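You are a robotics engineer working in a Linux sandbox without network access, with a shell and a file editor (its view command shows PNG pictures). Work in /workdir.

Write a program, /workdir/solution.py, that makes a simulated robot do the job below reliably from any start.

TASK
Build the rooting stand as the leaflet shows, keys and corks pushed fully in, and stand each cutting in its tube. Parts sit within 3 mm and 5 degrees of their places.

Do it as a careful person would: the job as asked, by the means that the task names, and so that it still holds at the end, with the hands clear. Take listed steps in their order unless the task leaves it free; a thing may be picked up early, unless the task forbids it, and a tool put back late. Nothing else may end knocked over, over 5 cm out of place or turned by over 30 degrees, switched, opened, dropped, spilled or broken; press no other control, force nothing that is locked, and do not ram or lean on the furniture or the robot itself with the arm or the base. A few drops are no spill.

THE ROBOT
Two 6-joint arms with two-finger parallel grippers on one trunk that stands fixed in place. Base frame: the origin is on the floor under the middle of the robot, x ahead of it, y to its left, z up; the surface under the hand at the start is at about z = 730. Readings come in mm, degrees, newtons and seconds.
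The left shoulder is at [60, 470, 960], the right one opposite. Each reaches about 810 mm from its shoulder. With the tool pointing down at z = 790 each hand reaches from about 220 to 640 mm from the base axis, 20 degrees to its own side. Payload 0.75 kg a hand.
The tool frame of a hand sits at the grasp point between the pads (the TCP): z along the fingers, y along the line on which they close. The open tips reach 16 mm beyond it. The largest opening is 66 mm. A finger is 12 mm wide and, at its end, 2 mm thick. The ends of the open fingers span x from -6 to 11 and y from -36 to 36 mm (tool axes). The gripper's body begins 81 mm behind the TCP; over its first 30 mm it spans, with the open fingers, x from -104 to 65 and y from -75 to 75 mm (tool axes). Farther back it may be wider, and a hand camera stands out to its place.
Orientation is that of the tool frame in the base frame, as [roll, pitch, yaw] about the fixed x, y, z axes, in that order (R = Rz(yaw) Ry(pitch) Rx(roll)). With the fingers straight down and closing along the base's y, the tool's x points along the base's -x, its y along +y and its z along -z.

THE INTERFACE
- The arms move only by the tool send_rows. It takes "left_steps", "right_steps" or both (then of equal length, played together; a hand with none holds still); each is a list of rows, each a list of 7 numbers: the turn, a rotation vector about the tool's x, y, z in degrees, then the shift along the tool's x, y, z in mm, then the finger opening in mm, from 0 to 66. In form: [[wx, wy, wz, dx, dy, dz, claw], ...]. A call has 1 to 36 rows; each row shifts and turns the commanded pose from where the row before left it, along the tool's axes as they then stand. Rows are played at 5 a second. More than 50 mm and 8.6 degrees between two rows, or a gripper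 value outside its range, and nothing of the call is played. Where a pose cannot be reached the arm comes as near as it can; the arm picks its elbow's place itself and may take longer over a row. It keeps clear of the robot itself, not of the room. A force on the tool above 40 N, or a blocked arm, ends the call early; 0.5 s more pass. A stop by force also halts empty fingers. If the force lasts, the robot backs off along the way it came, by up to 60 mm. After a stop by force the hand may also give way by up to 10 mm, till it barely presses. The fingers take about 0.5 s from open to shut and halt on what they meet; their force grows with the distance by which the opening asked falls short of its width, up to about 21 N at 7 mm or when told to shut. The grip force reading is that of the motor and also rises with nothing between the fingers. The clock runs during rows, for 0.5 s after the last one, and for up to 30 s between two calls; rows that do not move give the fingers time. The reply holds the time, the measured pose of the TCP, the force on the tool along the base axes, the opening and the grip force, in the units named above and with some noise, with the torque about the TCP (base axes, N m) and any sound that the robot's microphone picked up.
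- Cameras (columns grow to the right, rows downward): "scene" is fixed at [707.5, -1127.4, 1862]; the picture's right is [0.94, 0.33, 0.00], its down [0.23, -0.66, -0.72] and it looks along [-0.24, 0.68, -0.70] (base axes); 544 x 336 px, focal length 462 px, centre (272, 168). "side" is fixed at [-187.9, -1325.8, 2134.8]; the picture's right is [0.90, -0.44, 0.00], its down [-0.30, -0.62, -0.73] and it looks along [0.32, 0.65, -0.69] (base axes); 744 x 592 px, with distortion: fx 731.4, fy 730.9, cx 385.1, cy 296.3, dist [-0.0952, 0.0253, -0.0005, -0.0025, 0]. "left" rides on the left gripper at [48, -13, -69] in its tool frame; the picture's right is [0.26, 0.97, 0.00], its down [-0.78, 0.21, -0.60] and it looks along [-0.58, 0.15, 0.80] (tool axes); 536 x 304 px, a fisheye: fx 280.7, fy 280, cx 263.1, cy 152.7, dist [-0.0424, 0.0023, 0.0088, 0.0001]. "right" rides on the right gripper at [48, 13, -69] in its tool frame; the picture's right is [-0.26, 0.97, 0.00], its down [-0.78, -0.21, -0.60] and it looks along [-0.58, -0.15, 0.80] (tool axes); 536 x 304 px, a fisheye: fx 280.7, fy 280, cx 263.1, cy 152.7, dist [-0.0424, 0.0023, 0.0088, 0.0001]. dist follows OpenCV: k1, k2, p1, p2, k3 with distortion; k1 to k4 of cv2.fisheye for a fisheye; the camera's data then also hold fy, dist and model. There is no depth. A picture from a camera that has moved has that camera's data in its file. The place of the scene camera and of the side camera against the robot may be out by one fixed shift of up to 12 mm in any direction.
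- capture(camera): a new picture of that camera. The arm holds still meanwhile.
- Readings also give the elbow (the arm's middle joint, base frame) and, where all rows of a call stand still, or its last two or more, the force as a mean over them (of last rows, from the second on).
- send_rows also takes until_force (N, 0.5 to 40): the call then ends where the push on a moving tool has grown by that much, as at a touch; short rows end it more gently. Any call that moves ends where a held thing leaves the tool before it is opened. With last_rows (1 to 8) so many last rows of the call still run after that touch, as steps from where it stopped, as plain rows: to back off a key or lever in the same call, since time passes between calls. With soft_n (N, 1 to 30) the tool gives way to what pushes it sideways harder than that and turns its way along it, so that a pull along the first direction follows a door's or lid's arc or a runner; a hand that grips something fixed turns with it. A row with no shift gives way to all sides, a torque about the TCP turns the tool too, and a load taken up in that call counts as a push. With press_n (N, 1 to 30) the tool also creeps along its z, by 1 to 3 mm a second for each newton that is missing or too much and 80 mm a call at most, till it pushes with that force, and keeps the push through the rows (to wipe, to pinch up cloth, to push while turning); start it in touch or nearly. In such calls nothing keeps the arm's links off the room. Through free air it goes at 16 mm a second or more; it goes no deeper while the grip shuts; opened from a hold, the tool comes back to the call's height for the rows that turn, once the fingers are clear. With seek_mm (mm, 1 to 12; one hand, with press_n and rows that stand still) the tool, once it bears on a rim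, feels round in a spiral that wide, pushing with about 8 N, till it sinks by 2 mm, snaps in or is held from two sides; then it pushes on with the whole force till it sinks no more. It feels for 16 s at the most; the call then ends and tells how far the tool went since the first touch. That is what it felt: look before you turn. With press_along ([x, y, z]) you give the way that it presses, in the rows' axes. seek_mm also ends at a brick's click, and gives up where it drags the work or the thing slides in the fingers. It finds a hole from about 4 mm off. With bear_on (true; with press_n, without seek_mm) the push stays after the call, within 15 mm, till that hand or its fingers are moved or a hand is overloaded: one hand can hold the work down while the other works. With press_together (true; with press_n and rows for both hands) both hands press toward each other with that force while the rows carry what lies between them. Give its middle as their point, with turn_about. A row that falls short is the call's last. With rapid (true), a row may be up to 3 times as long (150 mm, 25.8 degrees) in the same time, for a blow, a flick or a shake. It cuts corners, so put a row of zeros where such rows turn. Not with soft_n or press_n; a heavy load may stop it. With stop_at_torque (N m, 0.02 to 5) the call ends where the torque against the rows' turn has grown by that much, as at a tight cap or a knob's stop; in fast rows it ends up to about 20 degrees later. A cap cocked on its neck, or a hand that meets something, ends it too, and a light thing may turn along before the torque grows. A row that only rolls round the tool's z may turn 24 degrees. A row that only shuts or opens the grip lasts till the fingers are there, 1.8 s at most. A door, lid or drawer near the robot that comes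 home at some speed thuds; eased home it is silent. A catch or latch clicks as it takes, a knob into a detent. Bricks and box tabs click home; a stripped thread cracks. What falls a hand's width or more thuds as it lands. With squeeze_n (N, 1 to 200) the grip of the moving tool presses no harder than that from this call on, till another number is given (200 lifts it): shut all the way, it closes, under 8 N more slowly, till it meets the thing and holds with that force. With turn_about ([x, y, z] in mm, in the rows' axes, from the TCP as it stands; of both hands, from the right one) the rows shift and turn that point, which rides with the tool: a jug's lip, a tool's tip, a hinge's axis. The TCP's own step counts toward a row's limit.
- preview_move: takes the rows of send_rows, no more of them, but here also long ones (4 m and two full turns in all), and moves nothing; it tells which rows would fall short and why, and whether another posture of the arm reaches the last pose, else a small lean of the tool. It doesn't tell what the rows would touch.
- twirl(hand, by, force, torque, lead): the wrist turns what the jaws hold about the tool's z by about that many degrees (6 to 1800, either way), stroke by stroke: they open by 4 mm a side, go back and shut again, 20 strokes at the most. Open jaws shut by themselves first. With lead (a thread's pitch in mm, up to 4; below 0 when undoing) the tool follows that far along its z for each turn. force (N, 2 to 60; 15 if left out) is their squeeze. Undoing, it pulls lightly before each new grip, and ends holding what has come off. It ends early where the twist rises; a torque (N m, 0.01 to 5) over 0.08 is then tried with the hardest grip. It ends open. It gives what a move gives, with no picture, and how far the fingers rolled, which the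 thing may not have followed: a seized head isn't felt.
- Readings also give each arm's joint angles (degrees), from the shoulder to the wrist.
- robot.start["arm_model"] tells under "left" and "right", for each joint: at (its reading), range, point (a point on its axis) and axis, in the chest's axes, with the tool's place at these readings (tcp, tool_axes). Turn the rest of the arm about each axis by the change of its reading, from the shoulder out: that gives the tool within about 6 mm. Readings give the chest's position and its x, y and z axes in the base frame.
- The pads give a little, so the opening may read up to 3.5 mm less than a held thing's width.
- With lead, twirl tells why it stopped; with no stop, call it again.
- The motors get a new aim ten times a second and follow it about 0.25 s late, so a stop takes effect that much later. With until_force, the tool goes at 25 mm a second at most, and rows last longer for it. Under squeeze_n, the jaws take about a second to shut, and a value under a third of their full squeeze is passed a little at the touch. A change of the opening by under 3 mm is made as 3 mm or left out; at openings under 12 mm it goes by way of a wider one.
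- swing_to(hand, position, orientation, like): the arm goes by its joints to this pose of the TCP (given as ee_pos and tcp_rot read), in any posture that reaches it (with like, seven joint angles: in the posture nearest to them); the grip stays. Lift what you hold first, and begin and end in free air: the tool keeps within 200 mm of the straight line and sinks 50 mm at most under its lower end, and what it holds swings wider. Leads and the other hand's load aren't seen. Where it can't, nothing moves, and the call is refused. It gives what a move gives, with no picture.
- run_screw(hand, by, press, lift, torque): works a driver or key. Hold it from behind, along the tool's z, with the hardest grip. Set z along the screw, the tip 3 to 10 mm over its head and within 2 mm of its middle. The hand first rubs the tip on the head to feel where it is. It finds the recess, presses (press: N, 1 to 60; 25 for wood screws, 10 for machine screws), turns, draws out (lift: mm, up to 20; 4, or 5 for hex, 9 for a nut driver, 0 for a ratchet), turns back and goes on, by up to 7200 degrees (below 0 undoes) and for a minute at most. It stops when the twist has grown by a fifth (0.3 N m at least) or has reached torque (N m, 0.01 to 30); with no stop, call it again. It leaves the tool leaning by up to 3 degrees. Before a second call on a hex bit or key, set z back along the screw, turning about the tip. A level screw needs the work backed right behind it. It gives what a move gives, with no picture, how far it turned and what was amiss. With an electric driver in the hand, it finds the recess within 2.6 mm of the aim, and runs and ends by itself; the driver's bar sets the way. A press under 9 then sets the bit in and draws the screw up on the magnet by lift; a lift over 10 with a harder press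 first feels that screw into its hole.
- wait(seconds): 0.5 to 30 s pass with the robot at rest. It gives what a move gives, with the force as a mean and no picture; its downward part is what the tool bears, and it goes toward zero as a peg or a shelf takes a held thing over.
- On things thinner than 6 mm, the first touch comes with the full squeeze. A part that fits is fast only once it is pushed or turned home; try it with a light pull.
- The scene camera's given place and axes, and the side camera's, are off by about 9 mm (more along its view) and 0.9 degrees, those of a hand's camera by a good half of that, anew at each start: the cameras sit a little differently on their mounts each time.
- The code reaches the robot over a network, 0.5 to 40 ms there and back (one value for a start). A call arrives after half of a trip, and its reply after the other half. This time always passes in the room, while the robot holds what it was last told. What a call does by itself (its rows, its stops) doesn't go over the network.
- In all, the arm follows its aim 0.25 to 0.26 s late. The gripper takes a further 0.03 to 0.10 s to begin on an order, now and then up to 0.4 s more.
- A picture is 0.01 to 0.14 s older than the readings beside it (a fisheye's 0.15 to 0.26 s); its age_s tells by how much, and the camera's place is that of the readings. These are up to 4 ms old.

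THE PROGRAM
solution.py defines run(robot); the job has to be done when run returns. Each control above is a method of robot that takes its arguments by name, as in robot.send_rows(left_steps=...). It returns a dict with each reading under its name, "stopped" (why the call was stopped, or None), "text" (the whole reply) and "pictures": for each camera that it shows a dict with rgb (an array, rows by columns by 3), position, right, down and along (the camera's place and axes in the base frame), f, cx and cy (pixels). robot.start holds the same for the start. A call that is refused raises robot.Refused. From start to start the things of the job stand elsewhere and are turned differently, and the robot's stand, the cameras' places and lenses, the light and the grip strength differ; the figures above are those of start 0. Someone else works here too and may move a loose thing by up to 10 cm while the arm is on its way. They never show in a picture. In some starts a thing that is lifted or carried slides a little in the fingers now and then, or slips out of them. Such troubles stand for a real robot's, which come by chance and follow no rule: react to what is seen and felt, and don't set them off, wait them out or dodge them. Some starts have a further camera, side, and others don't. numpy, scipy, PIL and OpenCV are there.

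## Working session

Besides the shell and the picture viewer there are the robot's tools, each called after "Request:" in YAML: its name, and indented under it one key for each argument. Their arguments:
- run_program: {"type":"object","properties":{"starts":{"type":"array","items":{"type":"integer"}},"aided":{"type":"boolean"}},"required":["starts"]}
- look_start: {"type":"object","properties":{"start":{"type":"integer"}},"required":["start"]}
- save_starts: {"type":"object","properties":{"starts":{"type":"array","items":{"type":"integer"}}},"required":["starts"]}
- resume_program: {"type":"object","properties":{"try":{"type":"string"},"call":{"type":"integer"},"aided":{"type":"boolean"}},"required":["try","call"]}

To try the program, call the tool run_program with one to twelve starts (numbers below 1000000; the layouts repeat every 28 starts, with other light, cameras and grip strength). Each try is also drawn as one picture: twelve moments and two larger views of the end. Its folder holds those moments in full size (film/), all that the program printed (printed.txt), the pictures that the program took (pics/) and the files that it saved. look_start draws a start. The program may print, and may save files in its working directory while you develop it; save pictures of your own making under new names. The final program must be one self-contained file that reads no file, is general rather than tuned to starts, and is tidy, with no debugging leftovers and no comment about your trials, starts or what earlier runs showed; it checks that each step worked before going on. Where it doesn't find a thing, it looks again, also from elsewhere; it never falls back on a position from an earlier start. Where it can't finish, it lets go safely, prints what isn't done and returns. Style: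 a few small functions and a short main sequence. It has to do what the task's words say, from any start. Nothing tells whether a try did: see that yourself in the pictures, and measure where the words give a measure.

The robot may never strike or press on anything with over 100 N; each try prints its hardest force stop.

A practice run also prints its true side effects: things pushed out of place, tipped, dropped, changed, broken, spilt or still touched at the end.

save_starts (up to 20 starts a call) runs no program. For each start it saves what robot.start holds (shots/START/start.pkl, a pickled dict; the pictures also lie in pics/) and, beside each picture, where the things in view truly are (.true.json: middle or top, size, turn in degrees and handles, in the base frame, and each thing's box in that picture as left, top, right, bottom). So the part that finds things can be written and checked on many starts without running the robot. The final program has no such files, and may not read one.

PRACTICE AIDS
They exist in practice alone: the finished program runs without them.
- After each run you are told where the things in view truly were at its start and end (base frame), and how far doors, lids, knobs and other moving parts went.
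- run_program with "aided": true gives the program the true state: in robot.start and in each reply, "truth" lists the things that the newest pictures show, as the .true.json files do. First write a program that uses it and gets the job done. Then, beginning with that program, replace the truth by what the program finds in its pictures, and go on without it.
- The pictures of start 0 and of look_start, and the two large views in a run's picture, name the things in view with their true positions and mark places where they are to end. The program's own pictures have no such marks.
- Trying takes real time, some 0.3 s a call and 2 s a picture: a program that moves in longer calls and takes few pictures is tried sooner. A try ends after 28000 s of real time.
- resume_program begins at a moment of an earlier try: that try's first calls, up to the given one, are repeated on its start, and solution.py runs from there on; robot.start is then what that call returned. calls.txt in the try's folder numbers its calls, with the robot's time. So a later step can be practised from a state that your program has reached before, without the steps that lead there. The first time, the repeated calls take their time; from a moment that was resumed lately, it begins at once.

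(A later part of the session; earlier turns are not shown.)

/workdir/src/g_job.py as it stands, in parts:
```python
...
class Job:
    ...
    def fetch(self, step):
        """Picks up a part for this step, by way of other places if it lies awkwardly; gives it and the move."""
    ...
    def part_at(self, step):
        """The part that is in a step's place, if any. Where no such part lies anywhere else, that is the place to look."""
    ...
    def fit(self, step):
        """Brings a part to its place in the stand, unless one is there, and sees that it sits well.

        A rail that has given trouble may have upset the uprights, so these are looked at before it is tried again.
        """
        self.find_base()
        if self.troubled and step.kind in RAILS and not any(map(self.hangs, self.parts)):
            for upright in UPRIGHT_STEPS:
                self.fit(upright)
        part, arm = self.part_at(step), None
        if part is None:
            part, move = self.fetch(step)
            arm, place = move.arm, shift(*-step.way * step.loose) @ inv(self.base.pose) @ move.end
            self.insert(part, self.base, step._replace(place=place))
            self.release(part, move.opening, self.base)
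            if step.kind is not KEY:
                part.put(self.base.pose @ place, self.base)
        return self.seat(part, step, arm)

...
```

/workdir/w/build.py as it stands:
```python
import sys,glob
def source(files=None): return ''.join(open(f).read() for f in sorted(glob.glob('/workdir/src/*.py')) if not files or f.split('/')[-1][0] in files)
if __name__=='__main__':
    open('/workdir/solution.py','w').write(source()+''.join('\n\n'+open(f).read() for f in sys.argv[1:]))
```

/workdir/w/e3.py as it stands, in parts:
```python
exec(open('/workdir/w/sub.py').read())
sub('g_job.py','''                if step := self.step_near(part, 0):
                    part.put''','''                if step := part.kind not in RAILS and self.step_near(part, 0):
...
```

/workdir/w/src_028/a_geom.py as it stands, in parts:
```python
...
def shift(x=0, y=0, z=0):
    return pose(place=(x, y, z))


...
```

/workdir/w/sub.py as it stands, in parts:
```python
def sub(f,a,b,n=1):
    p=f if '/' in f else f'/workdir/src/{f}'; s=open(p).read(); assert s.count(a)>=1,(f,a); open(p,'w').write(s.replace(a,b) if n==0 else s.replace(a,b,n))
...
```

View /workdir/w/a.png

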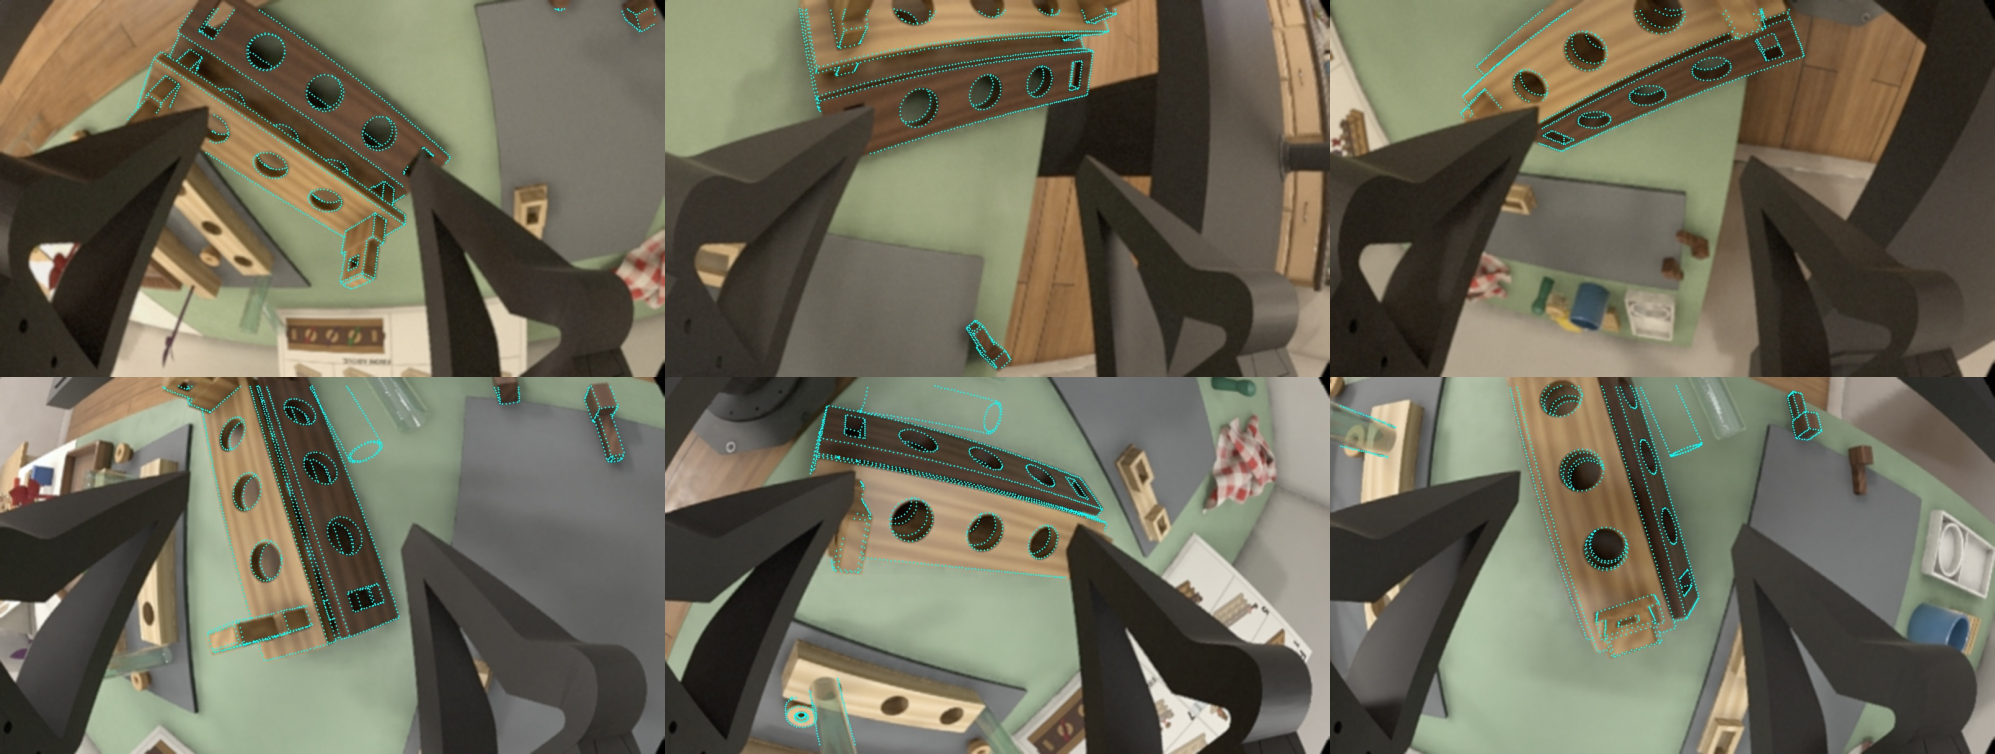

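```bash
cd /workdir; python3 - <<'E'
exec(open('w/sub.py').read())
sub('g_job.py','''        part, arm = self.part_at(step), None
        if part is None:
            part, move = self.fetch(step)
            arm, place = move.arm, shift(*-step.way * step.loose) @ inv(self.base.pose) @ move.end
''','''        part, arm, base = self.part_at(step), None, self.base.pose
        if part is None:
            part, move = self.fetch(step)
            arm, place = move.arm, shift(*-step.way * step.loose) @ inv(base) @ move.end
''')
E
cat src/a_geom.py src/c_view.py
```

```text
"""Builds the rooting stand: finds the parts with the hand cameras and fits them one by one.

Lengths are in mm and angles in radians; a pose is a 4x4 matrix in the robot's base frame.
"""
import itertools
from collections import namedtuple
from contextlib import suppress

import cv2
import numpy as np
from numpy.linalg import inv, norm
from scipy.spatial import ConvexHull
from scipy.spatial.transform import Rotation

DEG = np.pi / 180
TABLE = 730.0


class Failed(Exception):
    """Something has not worked; the step can be begun again."""


# ---------------------------------------------------------------- poses

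def pose(turn=(0, 0, 0), place=(0, 0, 0)):
    """Pose from a rotation (vector or matrix) and a place."""
    M = np.eye(4)
    M[:3, :3] = turn if np.ndim(turn) == 2 else cv2.Rodrigues(np.array(turn, float))[0]
    M[:3, 3] = place
    return M


def shift(x=0, y=0, z=0):
    return pose(place=(x, y, z))


def turn(x=0, y=0, z=0):
    return pose((x, y, z))


def spin(axis, angles):
    """Turns about one of the three axes, by one angle or an array of them."""
    M = np.tile(np.eye(4), (*np.shape(angles), 1, 1))
    i, j = (axis + 1) % 3, (axis + 2) % 3
    M[..., i, i] = M[..., j, j] = np.cos(angles)
    M[..., j, i], M[..., i, j] = np.sin(angles), -np.sin(angles)
    return M


def circle(count):
    return spin(2, np.arange(count) * 2 * np.pi / count)


def apply(M, points):
    """The points as placed by a pose, or by each of an array of poses."""
    points = np.asarray(points)
    return points @ M[..., :3, :3].swapaxes(-1, -2) + (M[..., None, :3, 3] if M.ndim > 2 else M[:3, 3])


def rotvec(M):
    return Rotation.from_matrix(M[:3, :3]).as_rotvec()


def glide(start, end, count):
    """So many poses in even steps from the start to the end, with the end."""
    D = inv(start) @ end
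    return np.array([start @ pose(rotvec(D) * t, D[:3, 3] * t) for t in np.arange(1, count + 1) / count])


def unit(v):
    return v / (norm(v, axis=-1, keepdims=True) + 1e-9)


def adjoint(M):
    """Takes a small (shift, turn) in the frame M to one about the base origin."""
    R = M[:3, :3]
    A = np.zeros((6, 6))
    A[:3, :3] = A[3:, 3:] = R
    A[:3, 3:] = np.cross(M[:3, 3], R.T).T
    return A


class Slack:
    """An uncertain small shift and turn in a chain of poses, with its spread in mm and degrees."""

    def __init__(self, mm=0, degrees=0):
        self.x = np.zeros(6)
        self.keep(mm, degrees)

    def keep(self, mm, degrees):
        """Takes the present value as the expected one, with a new spread."""
        self.expected = self.x
        self.spread = np.r_[np.ones(3) * mm, np.ones(3) * degrees * DEG]

    @property
    def pose(self):
        return pose(self.x[3:], self.x[:3])


def follow(chain):
    """The pose at the end of a chain of poses and slacks, and the frame of each slack."""
    M, frames = np.eye(4), {}
    for link in chain:
        if isinstance(link, Slack):
            M = frames[link] = M @ link.pose
        else:
            M = M @ link
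    return M, frames


# ---------------------------------------------------------------- shapes

BEVELS = unit(np.array([d for d in itertools.product(range(-2, 3), repeat=3) if 2 in np.abs(d)]))


def box(x0, x1, y0, y1, z0, z1):
    return np.array(list(itertools.product((x0, x1), (y0, y1), (z0, z1))), float)


def squared(*levels):
    """Corners of a piece given by (z, half length, half width) at some heights."""
    return np.concatenate([box(-a, a, -b, b, z, z)[::2] for z, a, b in levels])


def turned(*levels):
    """Corners of a round piece given by (z, radius) at some heights."""
    a = np.arange(32) * np.pi / 16
    return np.concatenate([np.c_[r * np.cos(a), r * np.sin(a), z + 0 * a] for z, r in levels])


def hull_edges(hull, step):
    """Rows of (point, direction, the normals of both faces) along the edges of a convex piece."""
    rows = []
    for i, k in np.ndindex(hull.neighbors.shape):
        j = hull.neighbors[i, k]
        n1, n2 = hull.equations[i, :3], hull.equations[j, :3]
        if i < j and n1 @ n2 < .9995:
            a, b = hull.points[np.delete(hull.simplices[i], k)]
            n = max(1, round(norm(b - a) / step))
            along = a + (np.arange(n)[:, None] + .5) / n * (b - a)
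            rows.append(np.c_[along, np.tile(np.r_[unit(np.cross(n1, n2)), n1, n2], (n, 1))])
    return np.concatenate(rows)


class Solid:
    """Convex pieces less convex holes, with points along the edges that a camera may see."""

    def __init__(self, pieces, holes=(), step=2.5):
        hulls = [ConvexHull(p) for p in (*pieces, *holes)]
        planes = [np.unique(h.equations.round(5), axis=0) for h in hulls]
        self.pieces, self.holes = planes[:len(pieces)], planes[len(pieces):]
        self.bevelled = [np.r_[p, np.c_[BEVELS, -(corners @ BEVELS.T).max(0)]] for p, corners in zip(planes, pieces)]
        self.corners = np.concatenate(pieces)
        self.low, self.high = self.corners.min(0), self.corners.max(0)
        edges = [hull_edges(h, step) for h in hulls]
        self.piece_middle = np.concatenate([h.points.mean(0) + 0 * e[:, :3] for h, e in zip(hulls, edges)])
        self.frames = [e[::4, :3] for e in edges[:len(pieces)]]
        outer = np.concatenate([np.full(len(e), i < len(pieces)) for i, e in enumerate(edges)])
        P, D, N1, N2 = np.split(np.concatenate(edges), 4, 1)
        around = np.arange(16) * np.pi / 8 + .1
        filled = sum(self.distance(P + .3 * (np.cos(a) * N1 + np.sin(a) * np.cross(D, N1))) < 0 for a in around)
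        smooth = (N1 * N2).sum(1) > .93
        keep = np.where(smooth, outer & (abs(self.distance(P)) < .05), filled % 8 > 0)
        self.P, self.D, self.N1, self.N2, self.smooth = (a[keep] for a in (P, D, N1, N2, smooth))
        self.piece_middle = self.piece_middle[keep]
        self.jutting = (outer & (filled < 8) | smooth)[keep]

    def distance(self, points, closely=False):
        """Signed distance of points from the surface; off the corners it is too small, unless reckoned closely."""
        flat = points.reshape(-1, 3).T
        d = np.min([(p[:, :3] @ flat + p[:, 3:]).max(0) for p in (self.bevelled if closely else self.pieces)], 0)
        for p in self.holes:
            d = np.maximum(d, -(p[:, :3] @ flat + p[:, 3:]).max(0))
        return d.reshape(points.shape[:-1])

    def hides(self, points, eye):
        """Which points lie behind this solid, seen from the eye."""
        u = unit(eye - points) + 1e-9
        a, b = (self.low - points) / u, (self.high - points) / u
        near = np.maximum(np.minimum(a, b).max(1), .4)
        far = np.minimum(np.maximum(a, b).min(1), norm(eye - points, axis=1))
        hit = far > near + .3
        if hit.any():
            t = near[hit, None] + (far - near)[hit, None] * np.linspace(.1, .99, 14) ** 1.6
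            hit[hit] = self.distance(points[hit, None] + u[hit, None] * t[..., None]).min(1) < -.03
        return hit

    def facing(self, eyes):
        """How far each eye lies in front of the two faces at each edge point."""
        return [eyes @ N.T - (self.P * N).sum(1) for N in (self.N1, self.N2)]

    def edges(self, eye, rim_only):
        """Points and directions of the edges and rounded outlines that face the eye."""
        a, b = self.facing(eye)
        keep = np.where(self.smooth | rim_only, a * b < 0, ~self.jutting | (a > 0) | (b > 0))
        return self.P[keep], self.D[keep] * np.sign(b[keep, None])


# ---------------------------------------------------------------- pictures

# Middle and spread of log(red / green), log(blue / green) and log(green), counted from the table's.
COLOURS = {"table": ((0, 0, -.1), (.07, .1, .8)), "grey": ((.12, .21, -.5), (.07, .09, .4)),
           "wood": ((.39, -.23, -.2), (.15, .19, .7)), "dark wood": ((.41, .03, -.65), (.2, .2, .65)),
           "ground": ((.08, .1, -.35), (.2, .25, .7)),
           "brown": ((.55, -.15, -.6), (.35, .6, 1.2)), "green": ((-.3, -.65, -.4), (.25, .4, .9)),
           "purple": ((.62, .7, -1.1), (.3, .35, 1)), "red": ((1.2, .15, -1.3), (.5, .3, 1)),
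           "black": ((.15, .15, -1.9), (.3, .3, 1.2))}


class View:
    """A hand camera's picture, with the chain of poses that leads to the hand."""

    def __init__(self, picture, arm):
        self.arm, self.opening, self.blockers = arm, arm.width, arm.partner.body
        self.hand_slack = Slack(.4, .1)
        self.hand_chain = [*arm.chain, self.hand_slack]
        self.chain = [*self.hand_chain, *arm.mount]
        self.focal = np.array([picture["f"], picture["fy"]])
        self.centre = np.array([picture["cx"], picture["cy"]])
        self.lens = np.r_[picture["dist"][::-1], 1]
        self.rgb = cv2.GaussianBlur(picture["rgb"].astype(np.float32), (0, 0), .6)
        self.shades = {}
        self.update()
        self.mask_fingers()

    def update(self):
        self.pose = follow(self.chain)[0]
        self.hand = follow(self.hand_chain)[0]
        self.eye = self.pose[:3, 3]

    def mask_fingers(self):
        """Marks the pixels that neither a finger nor the picture's border spoils."""
        self.free = np.zeros(self.rgb.shape[:2], np.uint8)
        self.free[4:-4, 4:-4] = 1
        for piece in finger_pieces(self.opening):
            pixels = self.project(apply(self.hand, piece))
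            cv2.fillConvexPoly(self.free, cv2.convexHull(pixels.round().astype(np.int32)), 0)
        self.free = cv2.erode(self.free, np.ones((7, 7), np.uint8))

    def tones(self):
        red, green, blue = cv2.split(np.log(self.rgb + 6))
        return np.dstack([red - green, blue - green, green])

    def shade(self, colour):
        """How much each pixel is of this colour (0 to 255). Glass is what slightly tints the table or a mat."""
        if colour not in self.shades:
            tones = self.tones() - self.arm.table_tone
            if colour == "glass":
                cyan = cv2.GaussianBlur(.57 * tones[..., 1] - tones[..., 0], (0, 0), .7)
                plain = np.float32(abs(cyan) < .04)
                cyan -= cv2.blur(cyan * plain, (61, 61)) / (cv2.blur(plain, (61, 61)) + .05)
                share = np.clip(np.maximum(cyan, -.6 * cyan) / .04 - .25, 0, 1)
            elif colour == "mat":
                share = .5 + self.shade("grey") / 510 - self.shade("table") / 510
            else:
                middle, spread = COLOURS[colour]
                share = 1 / (1 + (((tones - middle) / spread) ** 2).sum(2) ** 3)
            self.shades[colour] = (255 * share).astype(np.uint8)
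        return self.shades[colour]

    def grain(self, blur):
        """How clearly the picture changes along one direction at each pixel, as cosine and sine of twice its angle."""
        if blur not in self.shades:
            dy, dx = np.gradient(np.log(self.rgb + 25), axis=(0, 1))
            sums = np.dstack([(dx * dx - dy * dy).sum(2), 2 * (dx * dy).sum(2), (dx * dx + dy * dy).sum(2)])
            sums = cv2.GaussianBlur(sums * self.free[..., None] / np.sqrt(sums[..., 2:] + 1e-3), (0, 0), blur)
            self.shades[blur] = sums[..., :2] / (sums[..., 2:] + .03 / blur)
        return self.shades[blur]

    def runs_along(self, pixels, next_pixels, blur):
        """How well the picture's edges run from each pixel toward the next (-1 to 1)."""
        x, y = np.moveaxis(unit(next_pixels - pixels), -1, 0)
        return (sample(self.grain(blur), pixels) * np.stack([y * y - x * x, -2 * x * y], -1)).sum(-1) * sample(self.free, pixels)

    def unexplained(self, parts, ground_only):
        """Marks the free pixels that none of these parts covers."""
        mask = self.free * (self.shade("ground") > 128 if ground_only else np.uint8(1))
        for part in parts:
            for frame in part.kind.solid.frames[part.kind.colour == "mat":]:
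                points = apply(part.pose_in(self), frame)
                if (ahead := (points - self.eye) @ self.pose[:3, 2] > 0).any():
                    cv2.fillConvexPoly(mask, cv2.convexHull(self.project(points[ahead]).round().astype(np.int32)), 0)
        return cv2.erode(mask, np.ones((5, 5), np.uint8))

    def project(self, points):
        C = (points - self.eye) @ self.pose[:3, :3]
        r = np.hypot(C[..., 0], C[..., 1]) + 1e-9
        a = np.minimum(np.arctan2(r, C[..., 2]), 1.5)
        return C[..., :2] * (a * np.polyval(self.lens, a * a) / r)[..., None] * self.focal + self.centre

    def ray(self, pixels):
        u = (pixels - self.centre) / self.focal
        a = bent = norm(u, axis=-1, keepdims=True)
        for _ in range(5):
            a = bent / np.polyval(self.lens, a * a)
        return np.concatenate([unit(u) * np.sin(a), np.cos(a)], -1) @ self.pose[:3, :3].T

    def normals(self, points, directions):
        """Pixels of edge points, and the picture directions across the edges."""
        pixels = self.project(points)
        return pixels, unit(self.project(points + .2 * directions) - pixels)[..., ::-1] * [1, -1]

    def edge_offsets(self, pixels, across, reach, colour, faint=False):
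        """How far across each expected edge the picture has one (or this colour ends), and how sure that is."""
        s = np.linspace(-1, 1, 25) * max(3.5, 2.5 * reach)
        line = pixels[:, None] + across[:, None] * s[:, None]
        image = self.shade(colour) if colour else self.rgb
        values = sum(sample(image, line + t * across[:, None, ::-1] * [1, -1]) / 3 for t in (-1.3, 0, 1.3))
        fall = values[:, :-2] - values[:, 2:]
        slope = np.maximum(fall, 0) if colour else norm(fall, axis=2) / (s[2] - s[0])
        a, b, c = slope[:, :-2], slope[:, 1:-1], slope[:, 2:]
        at = s[2:-2] + (s[1] - s[0]) * np.clip((a - c) / np.minimum(2 * (a - 2 * b + c), -1e-9), -1, 1)
        contrast = (b / (800 if colour else values[:, 2:-2].mean(2) + 25)) ** 2
        weight = ((b > a) & (b >= c)) * contrast / (contrast + (.001 if faint else .007)) * np.exp(-.5 * (at / reach) ** 2)
        total = weight.sum(1) + 1e-9
        return (weight * at).sum(1) / total, total / (total + .15)


def sample(image, pixels):
    """The image's values at any array of pixels; zero outside."""
    flat = np.zeros((-(-pixels[..., 0].size // 1024), 1024, 2), np.float32)
    flat.reshape(-1, 2)[:pixels[..., 0].size] = pixels.reshape(-1, 2)
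    values = cv2.remap(image, flat, None, cv2.INTER_LINEAR).reshape(-1, *image.shape[2:])
    return values[:pixels[..., 0].size].reshape(*pixels.shape[:-1], *image.shape[2:])


def seen_edges(view, part, others, rim_only=False):
    """The part's edge points and directions that nothing hides in this view."""
    M = part.pose_in(view)
    P, D = (part.kind.hull if rim_only else part.kind.solid).edges(apply(inv(M), view.eye), rim_only)
    keep = sample(view.free, view.project(apply(M, P))) > 0 if part.kind.name != "finger" else P[:, 2] > -29
    for other in (*others, *view.blockers):
        if keep.any() and not other.kind.glass and not (rim_only and other is part):
            back = inv(other.pose_in(view))
            keep[keep] = ~other.kind.solid.hides(apply(back @ M, P[keep]), apply(back, view.eye))
    return P[keep], D[keep]


def adjust(views, parts, slacks, others=(), reaches=(3, 2, 2, 1.5, 1.5, 1, 1, 1), roughly=False):
    """Sets the slacks so that the parts' edges meet those in the pictures; gives how well they do (0 to 1)."""
    columns = {s: slice(6 * i, 6 * i + 6) for i, s in enumerate(slacks)}
    spread = np.concatenate([s.spread for s in slacks]) + 1e-6
    for step, reach in enumerate(reaches):
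        if step % 3 == 0:
            edges = {(v, p): seen_edges(v, p, {*parts, *others}, roughly) for v in views for p in parts}
        H, g = np.diag(spread ** -2), np.concatenate([s.expected - s.x for s in slacks]) / spread ** 2
        found = [np.zeros(3)]
        for (view, part), (P, D) in edges.items():
            if len(P) < 6:
                continue
            M, part_frames = follow(part.chain_in(view))
            P = apply(M, P)
            pixels, across = view.normals(P, D @ M[:3, :3].T)
            offset, weight = view.edge_offsets(pixels, across, reach, roughly and part.kind.colour, part.kind.glass)
            found.append(weight * np.exp(-.5 * offset ** 2))
            pull = np.stack([((view.project(P + e) - pixels) * across).sum(1) for e in np.eye(3) * .01], 1) / .01
            A = np.zeros((6, len(g)))
            for sign, frames in ((1, part_frames), (-1, follow(view.chain)[1])):
                for slack in frames.keys() & columns.keys():
                    A[:, columns[slack]] += sign * adjoint(frames[slack])
            J = np.c_[pull, np.cross(P, pull)]
            weighted = J.T * weight / (1 + reach) ** 2
            H += A.T @ (weighted @ J) @ A
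            g += A.T @ (weighted @ offset)
        change = np.linalg.solve(H * spread * spread[:, None], g * spread) * spread
        for slack in slacks:
            slack.x = slack.x + change[columns[slack]]
        for view in views:
            view.update()
    return np.concatenate(found).mean()
```

```bash
cd /workdir; python3 w/build.py; python3 -m py_compile solution.py; python3 -m pyflakes solution.py 2>/dev/null | head; grep -c "rec\.\|cfg\|open(" solution.py; wc solution.py; cp solution.py w/solution_030.py
```

```text
0
 1784 11875 92244 solution.py
```

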